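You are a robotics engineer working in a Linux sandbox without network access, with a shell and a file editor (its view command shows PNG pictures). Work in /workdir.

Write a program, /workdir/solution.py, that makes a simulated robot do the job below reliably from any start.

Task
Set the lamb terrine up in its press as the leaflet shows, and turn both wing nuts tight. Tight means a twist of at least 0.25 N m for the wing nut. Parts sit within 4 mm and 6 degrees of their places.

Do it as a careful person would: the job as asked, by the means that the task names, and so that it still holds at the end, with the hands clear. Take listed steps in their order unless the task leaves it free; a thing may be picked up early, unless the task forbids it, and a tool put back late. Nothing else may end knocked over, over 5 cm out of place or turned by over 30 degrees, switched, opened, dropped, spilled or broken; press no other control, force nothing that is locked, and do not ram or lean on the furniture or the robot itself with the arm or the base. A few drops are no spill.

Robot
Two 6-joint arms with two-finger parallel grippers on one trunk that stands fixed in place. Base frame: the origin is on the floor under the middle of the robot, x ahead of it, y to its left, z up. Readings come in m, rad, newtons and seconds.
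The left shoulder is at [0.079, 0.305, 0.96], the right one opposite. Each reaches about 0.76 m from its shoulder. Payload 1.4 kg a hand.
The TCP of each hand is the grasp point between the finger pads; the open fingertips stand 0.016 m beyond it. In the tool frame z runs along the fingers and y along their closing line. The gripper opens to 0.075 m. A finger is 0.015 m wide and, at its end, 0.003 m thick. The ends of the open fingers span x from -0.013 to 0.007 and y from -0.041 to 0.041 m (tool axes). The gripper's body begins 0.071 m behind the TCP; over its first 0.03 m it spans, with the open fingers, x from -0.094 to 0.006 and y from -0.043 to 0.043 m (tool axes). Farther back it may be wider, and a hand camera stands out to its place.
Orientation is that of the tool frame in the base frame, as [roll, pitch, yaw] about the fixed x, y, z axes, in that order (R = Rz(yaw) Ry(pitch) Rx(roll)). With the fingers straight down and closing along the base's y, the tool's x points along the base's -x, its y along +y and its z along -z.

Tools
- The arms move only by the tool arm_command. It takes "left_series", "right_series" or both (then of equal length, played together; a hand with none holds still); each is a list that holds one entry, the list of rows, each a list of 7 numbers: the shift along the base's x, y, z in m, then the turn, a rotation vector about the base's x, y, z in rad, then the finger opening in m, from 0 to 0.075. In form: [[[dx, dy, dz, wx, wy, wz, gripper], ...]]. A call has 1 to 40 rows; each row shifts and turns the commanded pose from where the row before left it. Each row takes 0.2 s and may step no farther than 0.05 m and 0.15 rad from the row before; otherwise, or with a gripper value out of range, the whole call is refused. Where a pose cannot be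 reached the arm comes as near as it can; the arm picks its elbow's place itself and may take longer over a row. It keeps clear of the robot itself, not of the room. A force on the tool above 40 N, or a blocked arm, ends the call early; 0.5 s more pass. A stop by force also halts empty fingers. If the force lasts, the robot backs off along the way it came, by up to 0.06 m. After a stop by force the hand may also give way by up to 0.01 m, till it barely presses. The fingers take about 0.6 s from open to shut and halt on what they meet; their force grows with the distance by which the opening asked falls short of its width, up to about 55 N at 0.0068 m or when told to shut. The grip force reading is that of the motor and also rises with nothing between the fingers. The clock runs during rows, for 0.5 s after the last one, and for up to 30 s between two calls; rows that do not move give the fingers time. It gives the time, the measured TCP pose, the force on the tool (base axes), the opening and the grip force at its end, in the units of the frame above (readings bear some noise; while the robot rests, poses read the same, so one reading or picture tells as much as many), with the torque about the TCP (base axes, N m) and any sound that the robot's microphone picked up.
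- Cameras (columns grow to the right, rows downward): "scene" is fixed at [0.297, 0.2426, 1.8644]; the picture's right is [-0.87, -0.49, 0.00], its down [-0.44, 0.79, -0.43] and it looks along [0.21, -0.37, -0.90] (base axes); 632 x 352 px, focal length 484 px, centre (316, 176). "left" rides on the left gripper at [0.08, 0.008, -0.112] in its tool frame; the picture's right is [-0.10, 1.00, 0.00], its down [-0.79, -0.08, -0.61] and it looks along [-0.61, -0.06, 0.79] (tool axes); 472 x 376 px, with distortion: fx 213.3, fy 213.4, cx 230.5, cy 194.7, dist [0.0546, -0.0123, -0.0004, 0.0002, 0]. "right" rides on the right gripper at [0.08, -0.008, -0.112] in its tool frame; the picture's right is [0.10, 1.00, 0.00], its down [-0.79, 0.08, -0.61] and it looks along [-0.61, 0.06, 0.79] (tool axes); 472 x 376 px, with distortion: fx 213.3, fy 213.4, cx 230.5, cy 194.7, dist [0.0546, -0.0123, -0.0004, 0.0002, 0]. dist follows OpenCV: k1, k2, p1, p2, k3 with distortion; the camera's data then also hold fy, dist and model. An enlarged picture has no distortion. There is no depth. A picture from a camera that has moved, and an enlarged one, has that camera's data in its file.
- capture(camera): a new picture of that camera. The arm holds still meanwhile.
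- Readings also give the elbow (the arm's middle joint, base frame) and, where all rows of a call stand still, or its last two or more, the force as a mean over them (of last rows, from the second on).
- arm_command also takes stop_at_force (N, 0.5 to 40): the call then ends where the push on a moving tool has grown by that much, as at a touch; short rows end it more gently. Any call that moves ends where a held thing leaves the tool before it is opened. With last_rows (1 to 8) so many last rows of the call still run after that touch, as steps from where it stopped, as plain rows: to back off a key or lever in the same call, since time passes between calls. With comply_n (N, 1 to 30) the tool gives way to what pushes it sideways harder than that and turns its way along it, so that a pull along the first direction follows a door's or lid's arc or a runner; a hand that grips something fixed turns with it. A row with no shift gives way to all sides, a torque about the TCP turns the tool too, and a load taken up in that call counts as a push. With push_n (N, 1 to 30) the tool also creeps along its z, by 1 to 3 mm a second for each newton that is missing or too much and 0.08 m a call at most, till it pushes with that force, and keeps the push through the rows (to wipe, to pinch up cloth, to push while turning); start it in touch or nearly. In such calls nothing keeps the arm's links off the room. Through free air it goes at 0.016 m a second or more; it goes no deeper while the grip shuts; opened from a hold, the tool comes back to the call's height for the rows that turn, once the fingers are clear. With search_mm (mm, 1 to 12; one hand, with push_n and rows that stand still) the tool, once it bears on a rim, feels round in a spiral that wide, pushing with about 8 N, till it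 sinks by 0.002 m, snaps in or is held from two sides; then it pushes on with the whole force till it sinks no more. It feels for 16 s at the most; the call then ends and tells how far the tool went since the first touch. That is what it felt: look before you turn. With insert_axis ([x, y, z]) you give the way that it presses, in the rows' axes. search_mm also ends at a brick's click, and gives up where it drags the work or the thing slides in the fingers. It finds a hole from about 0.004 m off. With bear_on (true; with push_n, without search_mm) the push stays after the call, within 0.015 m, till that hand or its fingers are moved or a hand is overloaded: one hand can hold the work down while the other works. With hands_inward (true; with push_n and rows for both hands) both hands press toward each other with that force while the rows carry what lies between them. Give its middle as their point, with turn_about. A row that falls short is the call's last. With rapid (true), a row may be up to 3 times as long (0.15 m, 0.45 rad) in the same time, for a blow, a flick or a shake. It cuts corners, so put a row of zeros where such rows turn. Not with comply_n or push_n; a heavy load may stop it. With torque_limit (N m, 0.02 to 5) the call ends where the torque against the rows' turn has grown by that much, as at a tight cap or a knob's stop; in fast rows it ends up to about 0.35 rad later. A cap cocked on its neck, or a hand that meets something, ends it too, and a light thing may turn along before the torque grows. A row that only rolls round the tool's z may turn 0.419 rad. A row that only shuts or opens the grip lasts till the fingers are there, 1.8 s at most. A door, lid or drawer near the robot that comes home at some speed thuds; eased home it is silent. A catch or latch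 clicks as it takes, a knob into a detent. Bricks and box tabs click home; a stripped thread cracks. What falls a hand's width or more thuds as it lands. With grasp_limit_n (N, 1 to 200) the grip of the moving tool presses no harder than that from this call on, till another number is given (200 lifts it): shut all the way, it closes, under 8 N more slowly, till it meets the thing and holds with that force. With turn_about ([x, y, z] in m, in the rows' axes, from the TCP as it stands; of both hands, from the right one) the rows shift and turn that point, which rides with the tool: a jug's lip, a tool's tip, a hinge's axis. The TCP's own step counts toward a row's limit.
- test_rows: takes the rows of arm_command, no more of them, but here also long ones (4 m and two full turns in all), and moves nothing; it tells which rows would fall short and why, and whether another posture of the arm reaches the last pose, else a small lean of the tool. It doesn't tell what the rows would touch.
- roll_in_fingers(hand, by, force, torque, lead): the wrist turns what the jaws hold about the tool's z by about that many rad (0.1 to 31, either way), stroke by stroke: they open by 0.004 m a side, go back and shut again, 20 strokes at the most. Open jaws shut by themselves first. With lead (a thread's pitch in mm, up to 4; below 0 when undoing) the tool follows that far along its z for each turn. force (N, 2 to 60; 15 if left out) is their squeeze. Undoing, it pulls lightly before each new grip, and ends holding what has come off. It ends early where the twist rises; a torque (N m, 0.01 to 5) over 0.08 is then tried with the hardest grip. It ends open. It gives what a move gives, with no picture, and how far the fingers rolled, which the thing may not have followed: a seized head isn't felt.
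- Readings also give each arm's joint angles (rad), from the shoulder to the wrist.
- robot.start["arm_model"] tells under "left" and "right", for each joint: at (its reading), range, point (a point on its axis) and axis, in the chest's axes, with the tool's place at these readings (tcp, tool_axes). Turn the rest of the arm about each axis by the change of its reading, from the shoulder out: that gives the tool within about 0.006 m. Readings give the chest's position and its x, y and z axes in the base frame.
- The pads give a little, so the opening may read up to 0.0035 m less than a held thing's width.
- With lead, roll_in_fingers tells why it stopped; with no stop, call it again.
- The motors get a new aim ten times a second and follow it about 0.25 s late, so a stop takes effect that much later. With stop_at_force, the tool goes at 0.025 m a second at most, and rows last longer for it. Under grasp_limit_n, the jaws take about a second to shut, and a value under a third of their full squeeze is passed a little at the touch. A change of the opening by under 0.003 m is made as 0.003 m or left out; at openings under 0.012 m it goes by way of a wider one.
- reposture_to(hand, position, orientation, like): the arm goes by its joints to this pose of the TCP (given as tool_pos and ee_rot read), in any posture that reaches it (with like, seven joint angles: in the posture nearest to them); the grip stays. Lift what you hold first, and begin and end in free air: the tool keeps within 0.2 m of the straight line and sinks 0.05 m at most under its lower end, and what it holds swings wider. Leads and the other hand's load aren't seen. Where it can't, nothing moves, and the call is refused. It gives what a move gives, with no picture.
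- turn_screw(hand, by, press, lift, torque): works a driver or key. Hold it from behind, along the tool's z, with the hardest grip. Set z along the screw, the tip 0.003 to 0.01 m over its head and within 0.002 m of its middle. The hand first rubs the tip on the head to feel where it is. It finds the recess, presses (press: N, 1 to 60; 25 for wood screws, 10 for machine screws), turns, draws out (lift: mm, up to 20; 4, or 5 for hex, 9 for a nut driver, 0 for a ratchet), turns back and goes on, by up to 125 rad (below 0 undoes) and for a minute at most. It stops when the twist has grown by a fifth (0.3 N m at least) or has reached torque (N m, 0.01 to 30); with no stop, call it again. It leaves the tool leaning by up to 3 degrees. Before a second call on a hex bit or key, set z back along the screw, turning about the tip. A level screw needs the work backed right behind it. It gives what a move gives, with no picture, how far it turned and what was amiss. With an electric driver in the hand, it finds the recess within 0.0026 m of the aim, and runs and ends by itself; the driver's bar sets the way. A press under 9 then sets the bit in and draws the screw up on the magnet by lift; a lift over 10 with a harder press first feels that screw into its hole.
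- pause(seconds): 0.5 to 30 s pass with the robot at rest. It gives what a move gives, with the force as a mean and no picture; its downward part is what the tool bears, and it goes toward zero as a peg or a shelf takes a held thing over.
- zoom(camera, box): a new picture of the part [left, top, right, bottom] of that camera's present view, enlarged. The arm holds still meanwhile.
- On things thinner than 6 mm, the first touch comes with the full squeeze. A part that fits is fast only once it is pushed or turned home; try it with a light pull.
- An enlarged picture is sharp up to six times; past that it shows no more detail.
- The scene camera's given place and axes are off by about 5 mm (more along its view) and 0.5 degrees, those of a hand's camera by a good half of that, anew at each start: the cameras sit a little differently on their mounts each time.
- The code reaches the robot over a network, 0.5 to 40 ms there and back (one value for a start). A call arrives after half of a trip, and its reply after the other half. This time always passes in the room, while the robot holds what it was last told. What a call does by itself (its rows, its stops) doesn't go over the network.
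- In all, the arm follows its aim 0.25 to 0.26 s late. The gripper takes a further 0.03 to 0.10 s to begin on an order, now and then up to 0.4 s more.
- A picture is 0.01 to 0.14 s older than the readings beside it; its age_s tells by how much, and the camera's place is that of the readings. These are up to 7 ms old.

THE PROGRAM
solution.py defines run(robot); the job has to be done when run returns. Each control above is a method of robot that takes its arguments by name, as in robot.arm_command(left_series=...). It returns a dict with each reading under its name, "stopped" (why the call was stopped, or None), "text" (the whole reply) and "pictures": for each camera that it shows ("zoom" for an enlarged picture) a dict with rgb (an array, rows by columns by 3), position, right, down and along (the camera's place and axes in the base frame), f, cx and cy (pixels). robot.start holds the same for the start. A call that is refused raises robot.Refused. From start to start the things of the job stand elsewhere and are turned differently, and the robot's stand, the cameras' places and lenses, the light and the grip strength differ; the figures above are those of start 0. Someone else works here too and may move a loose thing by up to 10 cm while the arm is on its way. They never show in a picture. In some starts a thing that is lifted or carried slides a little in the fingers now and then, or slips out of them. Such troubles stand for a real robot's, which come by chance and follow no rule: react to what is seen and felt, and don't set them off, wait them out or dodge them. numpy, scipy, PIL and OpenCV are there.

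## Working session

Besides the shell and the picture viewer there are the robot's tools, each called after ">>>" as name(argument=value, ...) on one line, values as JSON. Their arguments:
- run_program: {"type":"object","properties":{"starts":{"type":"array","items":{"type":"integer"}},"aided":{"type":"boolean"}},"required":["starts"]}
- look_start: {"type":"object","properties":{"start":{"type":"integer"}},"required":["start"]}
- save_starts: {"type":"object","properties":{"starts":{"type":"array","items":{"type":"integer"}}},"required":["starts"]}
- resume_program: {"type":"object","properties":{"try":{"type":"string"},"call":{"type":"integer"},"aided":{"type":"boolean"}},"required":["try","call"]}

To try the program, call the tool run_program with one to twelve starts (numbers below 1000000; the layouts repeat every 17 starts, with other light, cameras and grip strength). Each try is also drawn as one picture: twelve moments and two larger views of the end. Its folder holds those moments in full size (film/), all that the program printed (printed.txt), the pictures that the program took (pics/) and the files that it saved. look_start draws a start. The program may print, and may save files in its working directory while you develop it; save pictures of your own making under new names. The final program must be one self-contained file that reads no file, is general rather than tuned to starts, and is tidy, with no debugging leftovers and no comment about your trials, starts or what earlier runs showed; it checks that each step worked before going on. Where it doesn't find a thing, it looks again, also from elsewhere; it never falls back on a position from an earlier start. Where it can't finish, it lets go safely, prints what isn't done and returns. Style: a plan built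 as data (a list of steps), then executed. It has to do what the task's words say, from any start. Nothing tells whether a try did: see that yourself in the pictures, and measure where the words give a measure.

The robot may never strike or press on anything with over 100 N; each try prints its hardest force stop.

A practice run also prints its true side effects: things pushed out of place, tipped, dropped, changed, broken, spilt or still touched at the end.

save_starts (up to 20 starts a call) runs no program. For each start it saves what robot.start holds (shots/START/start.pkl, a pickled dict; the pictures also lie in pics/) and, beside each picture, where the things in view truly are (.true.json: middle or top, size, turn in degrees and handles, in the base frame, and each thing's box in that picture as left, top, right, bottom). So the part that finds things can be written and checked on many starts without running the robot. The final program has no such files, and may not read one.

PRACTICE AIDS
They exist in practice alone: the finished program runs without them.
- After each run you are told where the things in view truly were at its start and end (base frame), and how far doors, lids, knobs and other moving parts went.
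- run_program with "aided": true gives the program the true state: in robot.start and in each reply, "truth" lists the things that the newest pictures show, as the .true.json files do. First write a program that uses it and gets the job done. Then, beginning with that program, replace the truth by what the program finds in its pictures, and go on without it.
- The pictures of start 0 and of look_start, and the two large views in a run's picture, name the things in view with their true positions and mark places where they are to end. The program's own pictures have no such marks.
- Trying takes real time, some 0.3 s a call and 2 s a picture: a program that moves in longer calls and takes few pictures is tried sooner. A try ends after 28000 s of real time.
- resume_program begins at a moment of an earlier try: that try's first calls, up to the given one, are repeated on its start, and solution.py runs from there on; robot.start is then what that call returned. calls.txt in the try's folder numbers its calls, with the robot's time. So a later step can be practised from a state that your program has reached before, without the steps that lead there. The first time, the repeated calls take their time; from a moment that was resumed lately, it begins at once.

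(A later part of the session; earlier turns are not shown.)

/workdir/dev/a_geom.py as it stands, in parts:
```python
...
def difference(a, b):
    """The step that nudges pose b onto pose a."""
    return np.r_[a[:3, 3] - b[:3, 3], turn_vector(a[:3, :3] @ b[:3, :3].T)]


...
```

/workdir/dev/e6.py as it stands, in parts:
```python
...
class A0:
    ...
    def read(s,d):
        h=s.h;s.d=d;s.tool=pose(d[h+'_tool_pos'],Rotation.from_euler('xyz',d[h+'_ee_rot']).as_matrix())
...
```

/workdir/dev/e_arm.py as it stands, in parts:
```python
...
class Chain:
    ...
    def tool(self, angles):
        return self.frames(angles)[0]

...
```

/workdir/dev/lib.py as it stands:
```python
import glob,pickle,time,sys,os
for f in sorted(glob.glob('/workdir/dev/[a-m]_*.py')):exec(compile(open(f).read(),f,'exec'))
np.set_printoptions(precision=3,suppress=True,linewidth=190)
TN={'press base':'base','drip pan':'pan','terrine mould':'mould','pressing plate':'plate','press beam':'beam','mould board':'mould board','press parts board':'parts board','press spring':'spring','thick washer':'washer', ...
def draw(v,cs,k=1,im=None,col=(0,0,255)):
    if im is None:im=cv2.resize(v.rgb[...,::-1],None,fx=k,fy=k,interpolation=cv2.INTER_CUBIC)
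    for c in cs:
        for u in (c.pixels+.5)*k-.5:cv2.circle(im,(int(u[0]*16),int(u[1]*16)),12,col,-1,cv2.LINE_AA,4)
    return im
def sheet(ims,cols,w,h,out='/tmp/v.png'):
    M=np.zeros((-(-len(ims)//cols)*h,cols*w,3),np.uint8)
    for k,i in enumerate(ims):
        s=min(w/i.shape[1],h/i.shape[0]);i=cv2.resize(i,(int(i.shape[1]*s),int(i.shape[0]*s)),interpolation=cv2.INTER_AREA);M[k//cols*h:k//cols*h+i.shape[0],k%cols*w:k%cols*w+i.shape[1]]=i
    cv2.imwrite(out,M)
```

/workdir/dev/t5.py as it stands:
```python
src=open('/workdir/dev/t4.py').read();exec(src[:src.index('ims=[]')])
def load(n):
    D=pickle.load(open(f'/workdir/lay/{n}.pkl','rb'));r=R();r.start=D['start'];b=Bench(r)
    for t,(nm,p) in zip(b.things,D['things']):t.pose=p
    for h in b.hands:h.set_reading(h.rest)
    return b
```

```bash
cd /workdir/runs; cat > ../dev/lg.sh <<'E'
#!/bin/bash
# lg.sh RUN [from-line-pattern] : compact log
f=$(ls -d /workdir/runs/$1*|head -1)/log.txt
sed -E 's/^ *([0-9]+) +([0-9]+) +[0-9]+ /\1 /; /  see /{s/ (mould_b|parts_b|base|mould|pan|plate|beam|spring|nut|washer) [01]\.[0-9]+//g}' $f | awk -v p="${2:-.}" 'f||$0~p{f=1;print}' | cut -c1-${3:-170}
E
chmod +x ../dev/lg.sh; ../dev/lg.sh 010_start12; for s in 1/ 3 7; do echo == $s; ../dev/lg.sh 010_start$s carry_base; done
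```

```text
13   see 1 scene f1934 z-1.0 
13   see 2 scene f1934 z2.3
15   see 3 left f228 z3.4
17   see 4 left f626 z3.1 *fingers 0.97
19   see 5 left f445 z4.0 *fingers 0.99
22   see 6 right f228 z2.6
24   see 7 right f631 z3.2 *fingers 0.98
26   see 8 right f445 z2.1 *fingers 0.95
27 site [299 166 740 t0 y90] [('mould', '[584 268 730 t0 y0]'), ('plate', '[509 -182 730 t0 y90]')]
27 STATE 0 call 27
27 park mould [584 268 730 t0 y0]
27 take mould
27 route mould
27    -> left lean 20 w58 [315 231 793 t160 y90] to [584 268 730 t0 y0]
30   see 9 left f366 z4.2 *mould 0.87(20 0 0|0/0)
32   see 10 left f547 z2.0 *mould 0.88(20 -0 0|0/0)
32   settle -0.4 0.2 1.9 a0.4 > 0x > -0.4 0.2 1.9 a0.4
34   see 11 left f512 z2.2 *mould 0.86(19 -0 0|0/0)
35   settle -1.1 0.9 3.4 a0.4 > 1x > 0.3 -0.7 -0.7 a0.2
36   shut [57.8]
38   see 12 left f327 z4.1 *mould 0.84(19 -1 1|1/1)
38 set_down mould [584 268 730 t0 y0]
40   settle -1.9 -6.0 4.9 a0.8 > 1x > -2.0 -1.5 -0.7 a0.6
41   see 13 left f332 z1.9 *mould 0.70(21 -4 -1|9/9)
44   settle -0.0 0.7 3.6 a0.6 > 2x > -1.6 1.0 -2.1 a0.5
46 let_go left
49   see 14 left f364 z2.6 *mould 0.72(20 -4 -1|1/0)
49 STATE 1 call 49
49 park plate [509 -182 730 t0 y90]
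49 take plate
49 route plate
49    -> right lean 20 w23 [376 71 774 t160 y180] to [509 -182 730 t0 y90]
53   see 15 right f369 z3.7 *plate 0.78(14 -6 0|0/0)
55   see 16 right f538 z2.6 *plate 0.85(14 -7 0|0/0)
56   settle -1.9 3.3 4.1 a0.7 > 1x > -0.7 1.6 -0.9 a0.2
58   see 17 right f499 z5.0 *plate 0.81(14 -6 -0|0/0)
59   settle -2.3 -1.5 -1.1 a0.3 > 1x > 0.2 0.4 -0.2 a0.3
60   shut [23.4]
62   see 18 right f363 z5.0 *plate 0.94(13 -7 0|1/1)
62 set_down plate [509 -182 730 t0 y90]
64   settle 1.1 1.1 6.1 a0.9 > 1x > -0.1 1.0 -0.5 a0.4
65   see 19 right f378 z3.3 *plate 0.92(7 -13 -0|0/1)
68   settle -1.5 0.1 0.0 a0.4 > 2x > -0.5 0.0 -1.8 a0.3
70 let_go right
73   see 20 right f421 z2.9 *plate 0.90(6 -13 -0|1/0)
73 STATE 2 call 73
73 carry_base [299 166 740 t0 y90]
76   see 21 left f354 z1.1 *base 0.55(13 -15 0|0/0)
79   see 22 right f320 z2.3 *base 0.45(13 -14 0|0/0)
81   see 23 right f309 z1.8 *base 0.74(14 -7 0|0/0)
83   see 24 left f337 z1.7 *base 0.48(14 -7 0|0/0)
84   see 25 right f335 z3.0 *base 0.73(14 -7 0|0/0)
88   settle -2.6 0.2 0.4 a0.3 -0.6 -4.6 3.8 a0.4 > 4x > 0.5 0.5 -0.3 a0.3 -1.6 -0.4 -3.9 a0.4
89   shut [7.4, 6.7]
92   settle -11.3 1.2 -16.8 a3.5 -10.9 -2.5 -18.2 a4.0 > 2x > -7.0 1.8 -6.9 a2.2 -5.0 -0.0 -5.6 a1.9
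95   settle -7.8 5.4 -8.5 a2.3 -4.4 2.4 -5.2 a1.5 > 2x > -5.6 2.6 -0.1 a1.6 -3.2 -0.3 2.1 a0.6
98   settle -6.1 -3.4 -1.8 a2.2 -2.4 -4.3 0.1 a1.1 > 2x > -7.3 1.1 -3.2 a1.9 -4.4 0.5 -1.0 a1.1
101   settle -6.3 1.4 -2.6 a1.7 -2.8 1.4 -0.5 a1.1 > 2x > -6.8 0.9 -2.6 a1.7 -3.7 0.7 -1.0 a1.0
104   settle -4.0 -0.9 -0.5 a1.2 -0.5 -0.5 0.6 a1.0 > 2x > -4.5 -0.1 -1.2 a0.9 -2.1 -0.1 -0.7 a0.5
105   settle -2.6 -0.2 0.4 a0.8 -2.0 0.3 0.1 a0.5 > 0x > -2.6 -0.2 0.4 a0.8 -2.0 0.3 0.1 a0.5
106   settle -2.2 -1.0 1.5 a0.3 -3.2 -0.2 3.2 a0.3 > 0x > -2.2 -1.0 1.5 a0.3 -3.2 -0.2 3.2 a0.3
107   see 26 left f311 z3.5 *base 0.66(14 2 2|2/1)
108   see 27 right f318 z5.4 *base 0.65(14 3 3|2/1)
111   settle -3.5 1.8 0.8 a2.6 -10.5 0.8 8.1 a2.6 > 3x > -1.6 -0.2 -0.9 a0.7 -1.1 -0.8 -2.0 a0.7
116   see 28 left f344 z2.8 *base 0.56(16 4 6|1/3)
117   see 29 right f316 z3.7 *base 0.64(16 4 6|1/3)
118   see 30 left f348 z2.0 *base 0.47(16 4 4|0/3)
119   see 31 right f343 z0.8 *base 0.53(16 4 4|0/3)
119 STATE 3 call 119
119 take pan
119 route pan
119    -> left lean 10 w2 [391 211 761 t170 y88] to [296 166 764 t0 y90]
123   see 32 left f376 z1.6 *pan 0.23(8 49 -1|0/0)
126   see 33 left f458 z1.7 *pan 0.87(13 -8 -0|0/0)
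126 route pan
126    -> left lean 10 w2 [396 153 761 t170 y89] to [296 166 764 t0 y90]
129   see 34 left f376 z0.9 *pan 0.78(13 -8 -0|0/0)
131   see 35 left f578 z1.0 *pan 0.72(13 -8 -0|0/0)
131   settle -0.8 0.9 2.5 a0.2 > 0x > -0.8 0.9 2.5 a0.2
133   see 36 left f522 z1.0 *pan 0.71(13 -8 -0|0/0)
134   settle -0.3 1.5 2.8 a0.3 > 1x > -0.6 -0.5 -0.5 a0.3
135   shut [2.5]
137   see 37 left f324 z1.8 *pan 0.81(13 -8 -1|1/1)
137 insert pan 0
137 line_up pan 0
139   settle -1.9 -2.5 2.3 a0.9 > 1x > -1.3 0.9 -1.2 a0.5
140   see 38 left f221 z3.0 *base 0.82(16 3 4|0/3)
140 aim_in pan 0
142   see 39 left f362 z2.4 *pan 0.85(12 -5 -0|0/1)
143   see 40 left f938 z1.7 *pan 0.73(12 -5 -0|0/1)
143   settle -1.4 0.2 0.4 a0.4 > 0x > -1.4 0.2 0.4 a0.4
145   see 41 left f364 z1.4 *pan 0.86(12 -4 -0|0/1)
146   see 42 left f950 z1.6 *pan 0.74(12 -5 -0|0/1)
150   settle -1.2 0.2 0.5 a0.3 > 4x > 1.5 -0.1 0.6 a0.2
155   settle 2.0 -0.4 1.2 a0.5 > 4x > -0.5 0.9 0.1 a0.1
156   misfit pan 1.2 2.4
157 rub left 0.002 0.016
158   misfit pan 2.4 3.6
159 rub left 0.0035 0.028
160   misfit pan 2.9 3.7
161 rub left 0.005 0.04
163   see 43 left f365 z2.6 *pan 0.79(12 -7 -1|1/3)
164   see 44 left f940 z4.1 *pan 0.70(12 -6 -1|2/3)
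164   misfit pan 5.4 5.7
164 aim_in pan 0
166   see 45 left f364 z2.1 *pan 0.83(12 -5 -0|1/1)
167   see 46 left f949 z0.9 *pan 0.73(12 -5 -0|1/1)
168   settle -3.5 1.0 -0.9 a0.8 > 1x > -0.4 -0.3 0.2 a0.5
170   see 47 left f360 z2.6 *pan 0.83(12 -4 -1|0/1)
171   see 48 left f961 z1.0 *pan 0.72(12 -4 -1|0/1)
173   settle 0.4 -1.4 3.1 a0.4 > 2x > -0.1 -0.1 -0.7 a0.2
178   settle -0.3 0.5 -1.0 a0.2 > 4x > -0.4 0.4 -0.6 a0.1
179   misfit pan 1.4 4.6
180 rub left 0.002 0.016
181   misfit pan 1.2 4.9
182 rub left 0.0035 0.028
183   misfit pan 2.5 5.0
184 rub left 0.005 0.04
186   see 49 left f365 z2.5 *pan 0.79(12 -5 0|1/2)
187   see 50 left f951 z2.3 *pan 0.70(12 -5 0|1/2)
187   misfit pan 6.1 5.9
187 aim_in pan 0
189   see 51 left f365 z2.2 *pan 0.80(12 -5 -0|1/1)
190   see 52 left f961 z0.6 *pan 0.72(12 -5 -0|1/1)
191   settle -3.3 2.1 -1.9 a0.8 > 1x > -0.8 0.4 0.2 a0.6
193   see 53 left f359 z2.1 *pan 0.81(12 -5 -0|0/1)
194   see 54 left f944 z0.8 *pan 0.74(12 -5 -0|1/1)
195   settle 1.4 -1.6 3.5 a0.4 > 1x > 0.3 -0.1 0.8 a0.3
200   settle -0.1 0.4 1.3 a0.2 > 4x > -0.4 0.6 -0.4 a0.2
201   misfit pan 1.7 3.4
202 rub left 0.002 0.016
203   misfit pan 2.7 4.7
204 rub left 0.0035 0.028
205   misfit pan 4.1 5.1
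206 rub left 0.005 0.04
208   see 55 left f365 z2.1 *pan 0.76(11 -6 -0|2/3)
209   see 56 left f950 z2.2 *pan 0.74(12 -6 -1|2/3)
209   misfit pan 6.9 6.4
209 aim_in pan 0
211   see 57 left f364 z1.6 *pan 0.80(11 -4 0|1/1)
212   see 58 left f960 z0.7 *pan 0.73(11 -4 0|1/1)
213   settle -4.8 1.5 -0.5 a0.9 > 1x > 0.1 -0.8 0.7 a0.3
215   see 59 left f356 z2.0 *pan 0.79(11 -5 -1|0/1)
216   see 60 left f938 z1.3 *pan 0.72(11 -5 -1|0/1)
219   settle 1.7 -1.7 2.9 a0.4 > 3x > -0.3 0.6 -0.7 a0.1
222   settle -0.5 0.5 -0.2 a0.2 > 2x > 0.0 0.1 0.0 a0.2
223   misfit pan 1.6 3.8
224 rub left 0.002 0.016
225   misfit pan 1.6 4.6
226 rub left 0.0035 0.028
227   misfit pan 4.1 5.0
228 rub left 0.005 0.04
230   see 61 left f365 z2.0 *pan 0.74(11 -5 -0|1/2)
231   see 62 left f950 z2.5 *pan 0.73(11 -5 -0|2/2)
231   misfit pan 7.1 6.1
231 END Trouble("the pan doesn't go in")
231 STATE 99 call 231
== 1/
== 3
53 carry_base [288 191 740 t0 y90]
56   see 16 left f348 z1.1 *base 0.66(16 -8 -0|0/0)
58   see 17 right f300 z5.6 *base 0.41(8 -19 -0|0/0)
60   see 18 right f326 z2.5 *base 0.71(5 -9 0|0/0)
62   see 19 left f324 z1.3 *base 0.61(5 -9 0|0/0)
63   see 20 right f312 z2.9 *base 0.72(5 -10 0|0/0)
66   settle -3.5 1.8 0.0 a0.2 -0.5 -2.2 2.0 a0.5 > 3x > 0.9 -0.6 -0.3 a0.2 -0.2 0.3 -0.9 a0.3
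67   shut [7.7, 6.3]
70   settle -11.1 1.3 -21.4 a3.8 -6.4 -0.4 -15.7 a2.6 > 2x > -12.5 2.8 -10.7 a3.5 -4.7 1.4 -3.4 a1.6
73   settle -11.3 2.4 -12.0 a3.5 -4.0 1.6 -5.1 a1.2 > 2x > -9.5 2.3 -6.0 a2.9 -0.6 1.6 2.7 a0.2
76   settle -10.6 0.8 -5.2 a3.1 0.1 1.7 3.7 a1.0 > 2x > -10.4 1.1 -5.6 a2.9 -0.5 1.6 2.8 a0.8
79   settle -9.2 -0.2 -3.7 a2.5 -0.8 2.6 4.8 a1.3 > 2x > -9.7 0.8 -5.0 a2.5 -1.7 3.0 3.4 a1.0
82   settle -7.5 0.1 -2.3 a1.9 0.9 4.3 5.7 a1.4 > 2x > -7.6 -0.1 -2.5 a1.8 -0.6 4.3 4.4 a1.1
85   settle -4.8 -0.6 -2.2 a1.4 2.8 5.6 8.0 a1.9 > 2x > -4.7 -0.6 -1.9 a1.3 0.2 5.6 6.9 a1.7
88   settle -5.1 -1.3 -2.9 a1.1 0.4 5.5 7.7 a1.8 > 2x > -3.9 -1.5 -0.9 a0.9 -0.1 4.6 6.3 a1.7
91   settle 7.0 3.2 13.0 a2.5 0.5 9.2 30.9 a4.8 > 2x > 5.4 5.2 4.2 a2.0 1.0 12.9 27.5 a6.1
92   see 21 left f291 z3.5 *base 0.52(20 2 -3|1/5)
93   see 22 right f274 z2.7 *base 0.41(20 1 -4|1/5)
96   settle 3.1 5.4 5.2 a4.2 17.7 4.8 6.4 a4.2 > 3x > -0.3 -2.7 -0.1 a1.6 18.3 -1.2 7.6 a5.1
101   see 23 left f331 z2.7 *base 0.41(27 9 -6|2/17)
102   see 24 right f304 z3.1 *base 0.46(29 9 -5|2/17)
103   see 25 left f328 z1.3 *base 0.31(30 6 -12|0/17)
104   see 26 right f325 z1.4 *base 0.40(30 6 -11|0/17)
104 STATE 2 call 104
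104 take pan
104 route pan
104    -> left lean 10 w2 [382 207 760 t170 y87] to [294 186 766 t0 y90]
108   see 27 left f372 z1.4 *pan 0.59(11 -15 -1|0/0)
111   see 28 left f547 z2.2 *pan 0.77(11 -15 -1|0/0)
111   settle -0.1 1.0 2.1 a0.4 > 0x > -0.1 1.0 2.1 a0.4
113   see 29 left f503 z3.1 *pan 0.54(11 -15 -1|0/0)
117   settle 2.1 2.8 3.5 a0.6 > 4x > 1.4 1.8 2.9 a0.9
118   shut [2.4]
120   see 30 left f318 z3.4 *pan 0.86(13 -14 -2|3/1)
120 insert pan 0
120 line_up pan 0
121 STOPPED stopped in row 4 (left hand): the held thing left the tool; the commanded pose is now the measured one
121 TEXT ['stopped in row 4 (left hand): the held thing left the tool; the commanded pose is now the measured one']
121 END Trouble('a move was stopped: stopped in row 4 (left hand): the held thing left the tool; the commanded pose is now the measured one')
121 STATE 99 call 121
== 7
72 carry_base [399 30 740 t0 y90]
75   see 21 left f302 z0.8 *base 0.82(13 7 1|0/0)
77   see 22 right f248 z3.0 *base 0.82(11 2 1|0/0)
79   see 23 left f343 z1.5 *base 0.98(11 2 1|0/0)
80   see 24 right f329 z2.4 *base 0.96(10 1 1|0/0)
83   settle -0.0 -1.3 3.6 a0.4 0.0 0.1 5.7 a0.6 > 3x > -0.4 -0.2 -0.7 a0.2 0.5 -0.1 -1.1 a0.3
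84   shut [7.3, 6.6]
85 STOPPED stopped in row 11 (right hand): the arm was blocked; the commanded pose is now the measured one
85 TEXT ['stops so far: 1', 'stopped in row 11 (right hand): the arm was blocked; the commanded pose is now the measured one']
85 END Trouble('a move was stopped: stopped in row 11 (right hand): the arm was blocked; the commanded pose is now the measured one')
85 STATE 99 call 85sed: can't read /workdir/runs/010_start1/calls.txt/log.txt: Not a directory
```

```bash
cd /workdir/dev; ./lg.sh '010_start1\b' 2>/dev/null; sed -i 's#f=$(ls -d /workdir/runs/$1\*|head -1)/log.txt#f=/workdir/runs/$1/log.txt#' lg.sh; ./lg.sh 010_start1 carry_base; cat > /tmp/q.py <<'E'
exec(open('/workdir/dev/lib.py').read())
for s in (12,1,3,7):
    M=pickle.load(open(f'/workdir/runs/010_start{s}/moves.pkl','rb'));print('start',s)
    for m in M:
        if m['load']>=0.6 and (s in(1,7) or m['n']%3==0) and (s!=3):print(m['n'],m['h'][0],m['load'],'defl',((m['q']-m['aim'])*1e3).round(),'tau',m['tau'].round(1),'F',np.round(m['f']),np.round(m['m'],1))
E
python /tmp/q.py
```

```text
72 carry_base [345 67 740 t0 y90]
75   see 21 left f359 z2.3 *base 0.64(16 15 1|0/0)
77   see 22 right f322 z2.8 *base 0.61(16 15 1|0/0)
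79   see 23 left f337 z3.6 *base 0.92(16 15 1|0/0)
80   see 24 right f337 z1.7 *base 0.73(16 15 1|0/0)
84   settle -0.5 4.2 2.6 a0.2 1.3 -1.3 1.5 a0.2 > 4x > -1.4 -0.3 -2.8 a0.4 -0.1 0.2 -1.8 a0.3
85   shut [7.5, 7.5]
88   settle -11.8 1.6 -18.5 a3.6 -10.0 -2.1 -19.3 a3.7 > 2x > -11.1 1.5 -12.2 a3.4 -11.1 -2.5 -14.1 a3.7
90 STOPPED stopped in row 2 (left hand): the arm was blocked; the commanded pose is now the measured one
90 TEXT ['stops so far: 1', 'stopped in row 2 (left hand): the arm was blocked; the commanded pose is now the measured one']
90 END Trouble('a move was stopped: stopped in row 2 (left hand): the arm was blocked; the commanded pose is now the measured one')
90 STATE 99 call 90
start 12
39 l 0.6 defl [ -5.  20.  24.  18. -16.   2.] tau [ 0.   2.8  1.6  0.1 -0.1  0. ] F [-6. -0. -4.] [-0.   0.1  0. ]
42 l 0.6 defl [  0.  16.  21.  24. -20.   6.] tau [ 0.   2.8  1.5  0.1 -0.1  0. ] F [ 0.  0. -4.] [-0.   0.1  0. ]
45 l 0.6 defl [  3.  22.  14.  30. -20.   5.] tau [ 0.   2.8  1.5  0.1 -0.1  0. ] F [-1. -1. -4.] [-0.   0.1  0. ]
90 l 0.8 defl [ -7.  66.  50.  52.  26. -12.] tau [ 0.   3.9  2.5  0.7  0.4 -0. ] F [  1.  -0. -10.] [-0.  -0.1 -0.1]
90 r 0.8 defl [  6.  66.  42.  82. -34.   9.] tau [ 0.   4.3  2.8  1.  -0.5  0. ] F [-0.  0. -9.] [ 0.  -0.2 -0. ]
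93 l 0.8 defl [-7. 72. 74. 99. 45. -9.] tau [ 0.   3.9  2.7  0.7  0.4 -0. ] F [  0.  -1. -12.] [ 0.2  0.1 -0. ]
93 r 0.8 defl [ 13.  79.  41. 121. -48.   3.] tau [ 0.   4.3  3.   1.1 -0.5 -0. ] F [ -0.   2. -10.] [-0.  -0.2 -0. ]
96 l 0.8 defl [-13.  67.  45. 132.  61.  -1.] tau [ 0.   3.3  2.6  0.7  0.4 -0. ] F [  3.  -2. -10.] [0.4 0.3 0. ]
96 r 0.8 defl [  6.  62.  40. 123. -23.   7.] tau [ 0.   3.9  3.   1.2 -0.4  0. ] F [ 3.  2. -9.] [ 0.  -0.1 -0.1]
99 l 0.8 defl [-11.  55.  46. 118.  65.  -4.] tau [ 0.   2.6  2.5  0.6  0.5 -0. ] F [  2.  -2. -11.] [0.4 0.2 0.1]
99 r 0.8 defl [ 11.  55.  33. 125. -11.   2.] tau [ 0.   3.5  3.   1.3 -0.3  0. ] F [ 5.  4. -9.] [-0.  0.  0.]
102 l 0.8 defl [-13.  43.  43. 106.  70.  -1.] tau [ 0.   1.9  2.4  0.5  0.6 -0. ] F [  2.  -3. -11.] [0.4 0.2 0. ]
102 r 0.8 defl [  5.  49.  28. 121.  18.   0.] tau [ 0.   3.3  3.   1.4 -0.2  0. ] F [ 3.  4. -9.] [ 0.  -0.1 -0. ]
105 l 0.8 defl [-17.  30.  41.  95.  81.   3.] tau [ 0.   1.4  2.3  0.4  0.6 -0. ] F [  0.  -3. -12.] [0.4 0.1 0. ]
105 r 0.8 defl [ 11.  43.  29. 110.  20. -10.] tau [ 0.   3.2  3.1  1.5 -0.1  0. ] F [  1.   6. -10.] [ 0. -0.  0.]
111 l 0.8 defl [-6. 34. 40. 92. 62. -7.] tau [ 0.   1.5  2.2  0.5  0.6 -0. ] F [  5.   1. -11.] [0.3 0.2 0.1]
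111 r 0.8 defl [ 15.  32.  22. 118.  24. -14.] tau [ 0.   3.2  2.6  1.5 -0.1  0. ] F [-1.  2. -7.] [ 0.1 -0.   0. ]
start 1
37 r 0.6 defl [-3. 41. 29.  7. -1.  2.] tau [ 0.   2.8  1.5  0.1 -0.   0. ] F [-0. -1. -6.] [-0.  0.  0.]
39 r 0.6 defl [  2.  26.  15.   5. -15.  -7.] tau [ 0.   2.8  1.4 -0.1 -0.1  0. ] F [-9.  0. -6.] [-0.1  0.1  0. ]
41 r 0.6 defl [  1.  24.   2.  13. -11.   2.] tau [ 0.   2.8  1.4 -0.1 -0.1  0. ] F [-0.  0. -4.] [-0.1  0.1  0. ]
42 r 0.6 defl [  2.  25.   9.   9. -16.  -2.] tau [ 0.   2.8  1.4 -0.1 -0.1  0. ] F [-3.  0. -4.] [-0.1  0.1  0. ]
43 r 0.6 defl [  2.  11.   4.  25. -16.  -2.] tau [ 0.   2.8  1.4 -0.1 -0.1  0. ] F [ 3. -0. -0.] [-0.1  0.2  0.1]
86 l 0.8 defl [-0. 72. 41. 73. -3. -4.] tau [ 0.   4.5  3.   1.1  0.1 -0. ] F [ 3. -0. -9.] [-0.1 -0.2 -0.1]
86 r 0.8 defl [  4.  75.  31.  78. -21.  14.] tau [ 0.   4.4  2.8  1.  -0.3  0. ] F [ 11.   5. -11.] [-0.1 -0.  -0.1]
87 l 0.8 defl [ -1.  83.  42. 121.  -9.  -5.] tau [ 0.   4.5  3.   1.1  0.1 -0. ] F [  1.  -1. -11.] [ 0.  -0.1 -0.1]
87 r 0.8 defl [  9.  87.  36. 120. -36.  18.] tau [ 0.   4.4  2.8  1.  -0.3  0. ] F [  5.   2. -11.] [-0.2 -0.   0.1]
88 l 0.8 defl [ -4.  87.  42. 154.  -8.  -5.] tau [ 0.   4.5  3.   1.1  0.1 -0. ] F [  4.  -2. -11.] [ 0.1  0.1 -0.1]
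88 r 0.8 defl [ 11.  90.  41. 150. -49.  21.] tau [ 0.   4.4  2.8  1.  -0.3  0. ] F [  3.   2. -11.] [-0.2 -0.   0. ]
89 l 0.8 defl [ -3.  83.  50. 153.  -7.  -5.] tau [ 0.   4.5  3.1  1.1  0.1 -0. ] F [-11.   3. -12.] [ 0.1 -0.1 -0. ]
89 r 0.8 defl [ 11.  86.  56. 129. -41.  17.] tau [ 0.   4.4  2.9  1.  -0.3  0. ] F [ -1.   0. -12.] [-0.1 -0.1  0. ]
90 l 0.8 defl [0. 0. 0. 0. 0. 0.] tau [ 0.   4.3  2.8  0.8  0.1 -0. ] F [ 2. -4. -7.] [ 0.1  0.1 -0. ]
90 r 0.8 defl [0. 0. 0. 0. 0. 0.] tau [ 0.   4.2  2.6  0.8 -0.3  0. ] F [ 1.  2. -7.] [-0.3 -0.2  0. ]
start 3
start 7
37 l 0.6 defl [  1.  26.  22. -14. -16.   1.] tau [ 0.   2.   1.2 -0.1 -0.2 -0. ] F [ 0. -0. -4.] [ 0. -0.  0.]
39 l 0.6 defl [  2.  26.  11.  -5. -18.   2.] tau [ 0.   1.7  1.1 -0.1 -0.2 -0. ] F [ 2. -0. -6.] [0.1 0.1 0. ]
41 l 0.6 defl [ -0.  13.  11.  -5. -16.  -1.] tau [ 0.   1.7  1.1 -0.1 -0.2 -0. ] F [ 0.  1. -3.] [ 0. -0. -0.]
42 l 0.6 defl [  0.  15.  11.  -7. -20.  -2.] tau [ 0.   1.7  1.  -0.1 -0.2 -0. ] F [ 1.  1. -5.] [ 0.  0. -0.]
43 l 0.6 defl [ -2.   9.   5.   1. -20.   4.] tau [ 0.   1.7  1.  -0.1 -0.2 -0. ] F [-4. -0. -2.] [ 0.1  0.  -0. ]
85 l 0.8 defl [0. 0. 0. 0. 0. 0.] tau [ 0.   4.8  3.1  1.4 -0.2  0. ] F [ 0. -1. -1.] [-0.   0.1  0. ]
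85 r 0.8 defl [0. 0. 0. 0. 0. 0.] tau [ 0.   5.1  3.4  1.6  0.1 -0. ] F [ 1.  0. -1.] [-0.1  0.1 -0. ]
```

View /workdir/runs/010_start3/film.png

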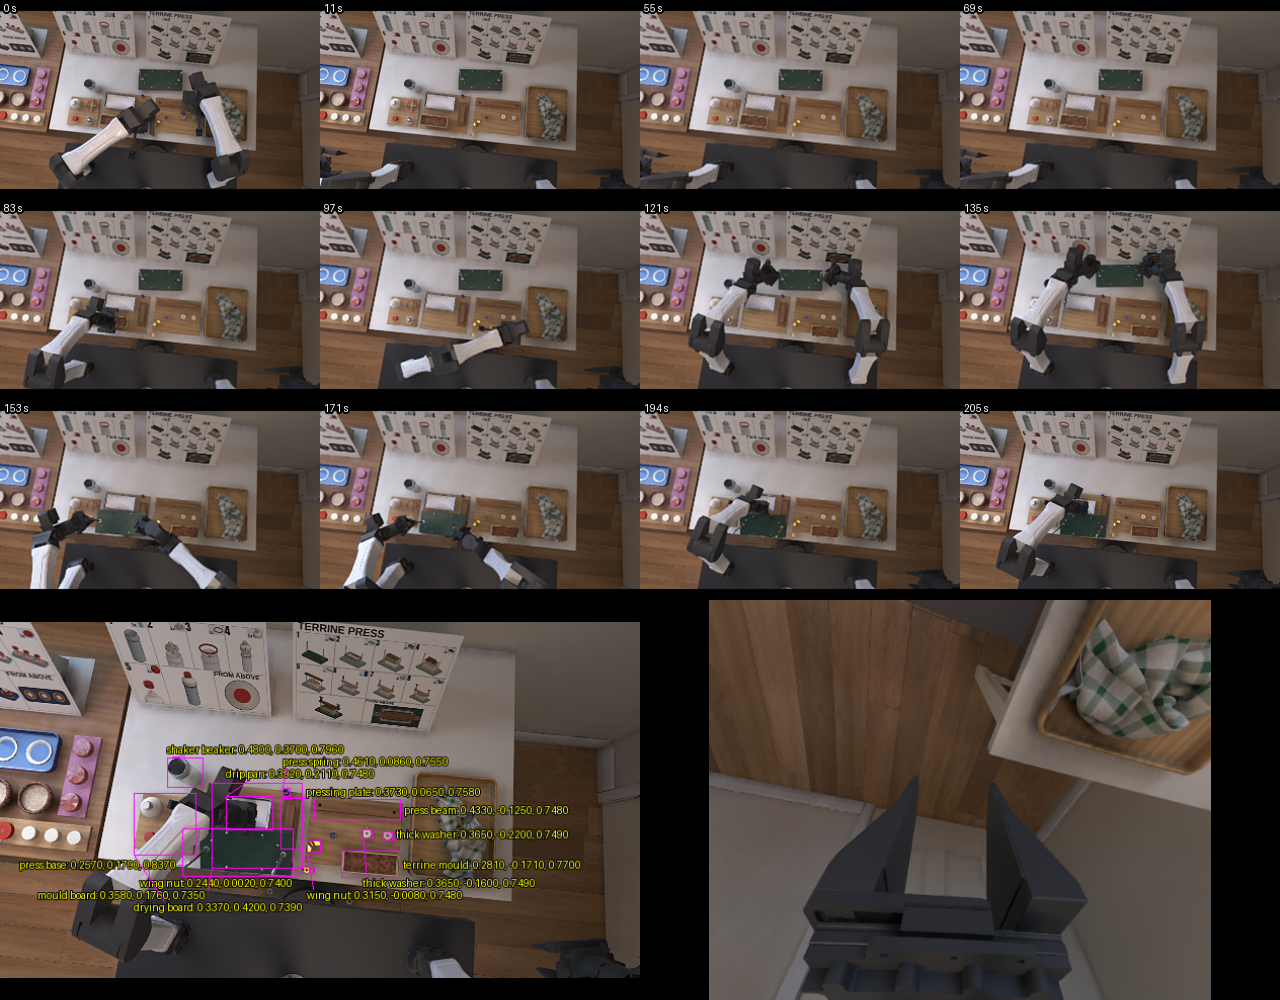

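```bash
cd /workdir/dev; ./lg.sh 010_start3 | head -12; grep -m3 'see [23]' ../runs/010_start3/log.txt | cut -c1-250; ls ../runs | head -8 | tr '\n' ' '; cat > /tmp/q.py <<'E'
exec(open('/workdir/dev/t5.py').read())
b=load(0)
for s in (12,1,7):
    M=pickle.load(open(f'/workdir/runs/010_start{s}/moves.pkl','rb'));print('start',s)
    for m in M:
        if m['load']>=0.8 and m['n']<100:
            h=b.hands[m['h']=='right'];d=difference(h.chain.tool(m['q']),h.chain.tool(m['aim']));print((m['n'],m['h'][0],round(np.linalg.norm(d[:3])*1e3),round(np.linalg.norm(d[3:]),2)),end=' ')
    print()
E
python /tmp/q.py | sed 's/np.float64//g'; grep -l -i "lift" e?.py; grep -n "^8[3-9]\|^90" ../runs/010_start1/calls.txt | cut -c1-200
```

```text
15   see 1 scene f1451 z-1.0 
15   see 2 scene f1451 z1.4
17   see 3 left f228 z3.6
19   see 4 left f616 z2.7 *fingers 0.97
21   see 5 left f425 z3.4 *fingers 0.98
24   see 6 right f228 z2.7
26   see 7 right f630 z5.0 *fingers 0.96
28   see 8 right f416 z3.4 *fingers 0.98
29 site [288 191 740 t0 y90] [('mould', '[286 -174 740 t0 y90]')]
29 STATE 0 call 29
29 park mould [286 -174 740 t0 y90]
29 take mould
  15    11    77   see 2 scene f1451 z1.4 mould_b 0.95 parts_b 0.98 base 0.67 mould 0.96 pan 0.73 plate 0.59 beam 0.84 spring 0.95 spring 0.87 nut 0.95 nut 0.94 washer 0.98 washer 0.98
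  17    46   116   see 3 left f228 z3.6 mould_b 0.71 parts_b 0.78 base 0.72 mould 0.82 pan 0.71 plate 0.29 beam 0.86 spring 0.71 spring 0.80 nut 0.72 nut 0.78 washer 0.84 washer 0.85
  63   124   252   see 20 right f312 z2.9 mould_b 0.77 *base 0.72(5 -10 0|0/0) pan 0.82 spring 0.63
001_start0 003_start5 004_start12 005_start5 006_start10 006_start7 007_start1 007_start7 start 12
(90, 'l', 65, (0.17)) (90, 'r', 72, (0.19)) (91, 'l', 80, (0.22)) (91, 'r', 88, (0.24)) (92, 'l', 87, (0.25)) (92, 'r', 89, (0.25)) (93, 'l', 85, (0.24)) (93, 'r', 86, (0.24)) (94, 'l', 85, (0.26)) (94, 'r', 80, (0.23)) (95, 'l', 82, (0.25)) (95, 'r', 76, (0.22)) (96, 'l', 73, (0.25)) (96, 'r', 74, (0.22)) (97, 'l', 72, (0.24)) (97, 'r', 72, (0.22)) (98, 'l', 71, (0.24)) (98, 'r', 71, (0.21)) (99, 'l', 62, (0.23)) (99, 'r', 68, (0.21)) 
start 1
(86, 'l', 76, (0.18)) (86, 'r', 74, (0.18)) (87, 'l', 94, (0.25)) (87, 'r', 92, (0.24)) (88, 'l', 104, (0.28)) (88, 'r', 103, (0.28)) (89, 'l', 103, (0.29)) (89, 'r', 101, (0.27)) (90, 'l', 0, (0.0)) (90, 'r', 0, (0.0)) 
start 7
(85, 'l', 0, (0.0)) (85, 'r', 0, (0.0)) 
83:83 162.5 s arm_command
84:84 163.5 s arm_command
85:85 164.8 s arm_command
86:86 167.2 s arm_command
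87:87 168.3 s arm_command
88:88 169.5 s arm_command
89:89 171.2 s arm_command
90:90 172.7 s arm_command
```

```bash
cd /workdir/dev; cat e3.py | head -40; for d in 003 004; do ls -d ../runs/$d*; cut -c1-200 ../runs/$d*/printed.txt | head -30; done
```

```text
def truth(d,name):
    return [t for t in d['truth'] if t['name']==name]
def cam(p): return np.array(p['position']),np.array([p['right'],p['down'],p['along']]).T
def run(robot):
    R=Arm(robot,'right');L=Arm(robot,'left')
    L.go([0.2,0.45,1.0],tool(0.3,0))
    c,C=cam(robot.start['pictures']['right']);ce=R.R.T@(c-R.p);Ce=R.R.T@C
    S=robot.start
    def shot(X,T,dist,size,v=-0.25,u=0):
        ray=T@Ce@np.array([u,v,1]);ray/=np.linalg.norm(ray)
        p=np.array(X)-dist*ray-T@ce
        q,e=R.K.ik(p,T,R.q)
        if e>1e-3 or p[2]<0.80: print('skip',X,p,e);return
        R.go([*R.cp[:2],max(R.cp[2],p[2],0.95 if X[0]>0.5 else 0.86)]);R.go([*p[:2],R.cp[2]],T);R.go(p)
        c,C=cam(robot.capture(camera='right')['pictures']['right']);x=C.T@(X-c);uv=x[:2]/x[2]*213.3+[230.5,194.7];h=max(40,size/dist*213.3/2+12)
        robot.zoom(camera='right',box=[int(uv[0]-h),int(uv[1]-h*.8),int(uv[0]+h),int(uv[1]+h*.8)])
    for t in truth(S,'wing nut'):
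        for T in(tool(0,-0.25),tool(0.9,0.2),tool(-0.7,0.45)):shot(t['centre'],T,0.2,0.05)
    for n in('press spring','thick washer'):
        for T in(tool(0,0),tool(0.9,0.4)):shot(truth(S,n)[0]['centre'],T,0.19,0.04)
    for n,d in(('pressing plate',0.25),('terrine mould',0.27),('drip pan',0.3)):
        for T in(tool(0.5,0.3),tool(1.2,0.6)):shot(truth(S,n)[0]['centre'],T,d,0.19)
    shot([0.568,-0.278,0.89],tool(0,0.9),0.2,0.05)
    shot([0.568,-0.278,0.755],tool(0,0.6),0.33,0.08)
    shot([0.448,-0.28,0.755],tool(0,0.0),0.2,0.08)
    R.go([*R.cp[:2],1.0]);R.go([0.33,-0.1,0.95],tool(0,0,1.57));
    L.go([0.3,0.2,0.95],tool(-1.3,0.9));robot.capture(camera='left')
    R.go(None,tool(0,0,0));robot.capture(camera='left');robot.zoom(camera='left',box=[130,60,330,220])
    R.go(g=0.0,hold=3);robot.capture(camera='left');robot.zoom(camera='right',box=[180,130,280,210])
../runs/003_start5
l t=3.6 rt=2.8 cmd [0.25 0.42 1.  ] err [ 0.4  2.5 -0.3] [ 0.44  0.11 -0.09] F [-2.1 -1.6 -2.3] M [ 0.1  -0.02  0.06] gap 0.0749 0.1 None []
t: 3.6
left_tool_pos: [0.2504, 0.4225, 0.9997]
left_ee_rot: [3.134, -0.002, 3.14]
left_wrist_force: [-2.1, -1.6, -2.3]
left_moment: [0.1, -0.02, 0.06]
left_finger_gap: 0.0749
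left_grip_force: 0.1
left_joint angles: [-0.476, -0.03, 0.0, 1.777, 1.393, 1.578, -0.478]
left_elbow: [0.071, 0.305, 1.2241]
right_tool_pos: [0.2711, -0.2863, 0.9574]
right_ee_rot: [3.136, 0.003, 3.142]
right_wrist_force: [0.0, 0.2, 0.1]
right_moment: [0.06, 0.02, 0.03]
right_finger_gap: 0.0749
right_grip_force: 0.1
right_joint angles: [0.051, -0.061, 0.0, 1.976, 1.223, 1.566, 0.051]
right_elbow: [0.064, -0.3002, 1.2231]
left joints allow a turn about the tool's z of: [1.571, -2.793]
chest position: [-0.0, 0.0001, 0.9599]
chest axes: [[1.0, 0.0, 0.0], [0.0, 1.0, 0.0], [0.0, 0.0, 1.0]] dict_keys(['stopped', 'text', 't', 'left_tool_pos', 'left_ee_rot', 'left_wrist_force', 'left_moment', 'left_finger_gap', 'left_grip_forc
r t=5.5 rt=2.0 cmd [ 0.45 -0.25  1.  ] err [-1.8 -1.3 -0.5] [ 0.25  0.37 -0.27] F [-6.  -1.  -2.5] M [ 0.03  0.07 -0.04] gap 0.0749 0.0 None []
r t=6.6 rt=1.3 cmd [ 0.45 -0.25  1.  ] err [-1.9 -0.8 -0.4] [ 0.26  0.26 -0.16] F [-2.3 -0.7 -1.1] M [ 0.    0.03 -0.01] gap 0.0749 0.0 None []
r t=7.8 rt=1.2 cmd [ 0.45 -0.25  1.  ] err [-1.9 -0.7 -0.5] [ 0.26  0.26 -0.16] F [-1.8 -0.9 -0.6] M [ 0.    0.   -0.08] gap 0.0749 0.1 None []
r t=8.9 rt=1.2 cmd [ 0.45 -0.25  1.  ] err [-1.8 -0.7 -0.4] [ 0.26  0.26 -0.16] F [-1.8  0.4 -0.5] M [-0.03  0.01 -0.01] gap 0.0749 0.1 None []
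r t=9.7 rt=0.8 cmd [ 0.451 -0.25   1.   ] err [-2.6 -0.7 -0.9] [ 0.25  0.37 -0.16] F [-2.6  0.3 -0.7] M [-0.02  0.02 -0.03] gap 0.0749 0.1 None []
r t=10.4 rt=0.8 cmd [ 0.452 -0.25   1.   ] err [-1.1 -1.1 -0.6] [ 0.16  0.25 -0.21] F [-5.8 -0.9 -2.9] M [ 0.02 -0.01 -0.05] gap 0.0749 0.0 None []
r t=11.1 rt=0.8 cmd [ 0.453 -0.25   1.   ] err [-1.2 -0.6 -0.5] [ 0.16  0.19 -0.21] F [-1.9 -0.5 -0.6] M [ 0.01  0.02 -0.04] gap 0.0749 0.1 None []
r t=11.9 rt=0.9 cmd [ 0.454 -0.25   1.   ] err [-1.2 -1.  -1. ] [ 0.16  0.19 -0.15] F [-1.9 -0.4 -0.2] M [-0.02  0.01 -0.05] gap 0.0749 0.0 None []
r t=12.6 rt=0.8 cmd [ 0.455 -0.25   1.   ] err [-0.5 -0.5  0.4] [ 0.19 -0.04 -0.15] F [-1.8  0.  -1.2] M [ 0.03 -0.02 -0.06] gap 0.0749 0.1 None []
../runs/004_start12
r t=2.4 rt=1.5 cmd [ 0.5334 -0.0761  0.9578] err [-0.5871 -1.6063  4.6788] [ 0.17 -0.37  0.16] F [0.4 1.5 2.8] M [-0.04  0.11 -0.03] gap 0.075 0.1 None []
r t=3.9 rt=1.1 cmd [ 0.5495 -0.0711  0.827 ] err [0.7312 0.3333 3.9849] [ 0.16 -0.37 -0.19] F [-0.3  0.4  1.8] M [-0.1   0.1  -0.02] gap 0.075 0.0 None []
r t=5.2 rt=0.9 cmd [ 0.5921 -0.058   0.7984] err [-1.6855  1.288   2.3209] [ 0.22 -0.35 -0.2 ] F [-5.8 -3.5  1.7] M [ 0.06 -0.04 -0.02] gap 0.075 0.1 None []
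r t=6.9 rt=1.7 cmd [ 0.5921 -0.058   0.7984] err [-0.9855  1.088   2.5209] [ 0.1  -0.15  0.04] F [-0.1 -0.4  1.2] M [ 0.01  0.1  -0.01] gap 0.0074 51.3 None []
l t=9.8 rt=3.4 cmd [0.5164 0.1716 0.9578] err [0.7699 1.2269 2.5788] [ 0.12  0.21 -0.07] F [-4.   3.1  0.1] M [ 0.07  0.13 -0.07] gap 0.075 0.1 None []
l t=11.4 rt=1.7 cmd [0.533  0.1685 0.827 ] err [ 1.828  -0.5757  2.7849] [-0.03 -0.11 -0.05] F [-0.9 -0.7  2. ] M [0.04 0.17 0.  ] gap 0.075 0.1 None []
l t=12.7 rt=1.5 cmd [0.5768 0.1603 0.7984] err [-1.7081 -0.2674  0.6209] [0.03 0.11 0.05] F [-4.3  0.8  2.2] M [0.05 0.08 0.04] gap 0.075 0.0 None []
l t=14.6 rt=2.5 cmd [0.5768 0.1603 0.7984] err [-1.1081  0.9326  0.3209] [-0.76  0.24  0.97] F [-2.8  1.3  1.1] M [-0.33 -0.12  0.01] gap 0.0074 51.1 None []
right [-0.8855  1.188  -6.4791] [ 2.2  1.4 -3.8] [ 0.12 -0.17 -0.05] 0.0074 None
left [-1.5081  0.8326 -9.1791] [ 1.7  0.6 -3.8] [-0.25 -0.39  0.11] 0.0074 None
[{'name': 'press base', 'centre': [0.582, 0.051, 0.816], 'size': [0.26, 0.125, 0.172], 'yaw': 94.0, 'tilt': 0, 'foot_top_z': [0.73, 0.902]}]
right [ -4.2855   1.188  -16.0791] [ 2.3  1.5 -5.2] [ 0.11 -0.19  0.01] 0.0074 None
left [ -5.6081   0.6326 -18.2791] [ 2.9 -1.4 -6.8] [-0.2  -0.33  0.09] 0.0074 None
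[{'name': 'press base', 'centre': [0.578, 0.051, 0.816], 'size': [0.26, 0.125, 0.172], 'yaw': 94.0, 'tilt': 0, 'foot_top_z': [0.73, 0.902]}]
right [-13.3855   0.388  -33.7791] [ 1.5  1.5 -8.6] [ 0.48 -0.8   0.03] 0.0074 None
left [-17.4081   1.0326 -34.8791] [ 4.6 -1.7 -7.6] [-0.36 -0.04  0.05] 0.0074 None
[{'name': 'press base', 'centre': [0.568, 0.05, 0.818], 'size': [0.26, 0.125, 0.172], 'yaw': 94.0, 'tilt': 2, 'foot_top_z': [0.73, 0.905]}]
right [-13.3855   0.288  -28.9791] [ 3.   2.5 -7.5] [ 0.33 -0.51 -0.02] 0.0074 None
left [-17.4081   0.8326 -30.0791] [ 0.6 -0.8 -6.3] [-0.33 -0.08  0.05] 0.0074 None
[{'name': 'press base', 'centre': [0.568, 0.05, 0.818], 'size': [0.26, 0.125, 0.172], 'yaw': 94.0, 'tilt': 2, 'foot_top_z': [0.73, 0.905]}]
right [-19.0855  22.188  -28.7791] [ 3.8  5.5 -7. ] [ 0.05 -0.75  0.01] 0.0074 None
left [-19.0081  24.2326 -31.9791] [-1.4  3.6 -0.6] [-0.75  0.36 -0.02] 0.0078 None
[{'name': 'press base', 'centre': [0.563, -0.004, 0.816], 'size': [0.26, 0.125, 0.172], 'yaw': 94.0, 'tilt': 0, 'foot_top_z': [0.73, 0.902]}]
right [-16.5855  19.588    3.0209] [-10.1   0.5   8.5] [-0.27  0.08 -0.05] 0.0074 None
left [-3.7081 20.7326  0.0209] [-9.3  7.9  6.9] [-0.66  0.11  0.  ] 0.0076 None
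[{'name': 'press base', 'centre': [0.571, -0.007, 0.816], 'size': [0.26, 0.125, 0.172], 'yaw': 91.0, 'tilt': 0, 'foot_top_z': [0.73, 0.902]}]
r t=28.3 rt=2.0 cmd [ 0.5921 -0.138   0.7984] err [-3.8855  3.288   5.5209] [0.85 0.14 1.01] F [-7.4 -2.7  3.2] M [ 0.29 -0.45  0.14] gap 0.0604 0.1 None []
r t=29.4 rt=1.3 cmd [ 0.5358 -0.1553  0.8362] err [-0.6993  2.1497 -4.2003] [0.23 0.37 0.3 ] F [ 4.3  1.4 -2.4] M [0.03 0.03 0.04] gap 0.0604 0.1 None []
l t=31.1 rt=1.2 cmd [0.5768 0.0803 0.7984] err [1.9919 1.8326 2.6209] [ 0.01 -0.23  0.56] F [-0.3 -0.3  0.1] M [0.02 0.04 0.02] gap 0.0602 0.0 None []
l t=32.3 rt=0.8 cmd [0.5189 0.0911 0.8362] err [ 3.4886 -0.0085 -1.0003] [-0.02 -0.35 -0.24] F [ 3.5 -1.9 -2.1] M [-0.02 -0.02 -0.07] gap 0.0602 0.0 None []
```

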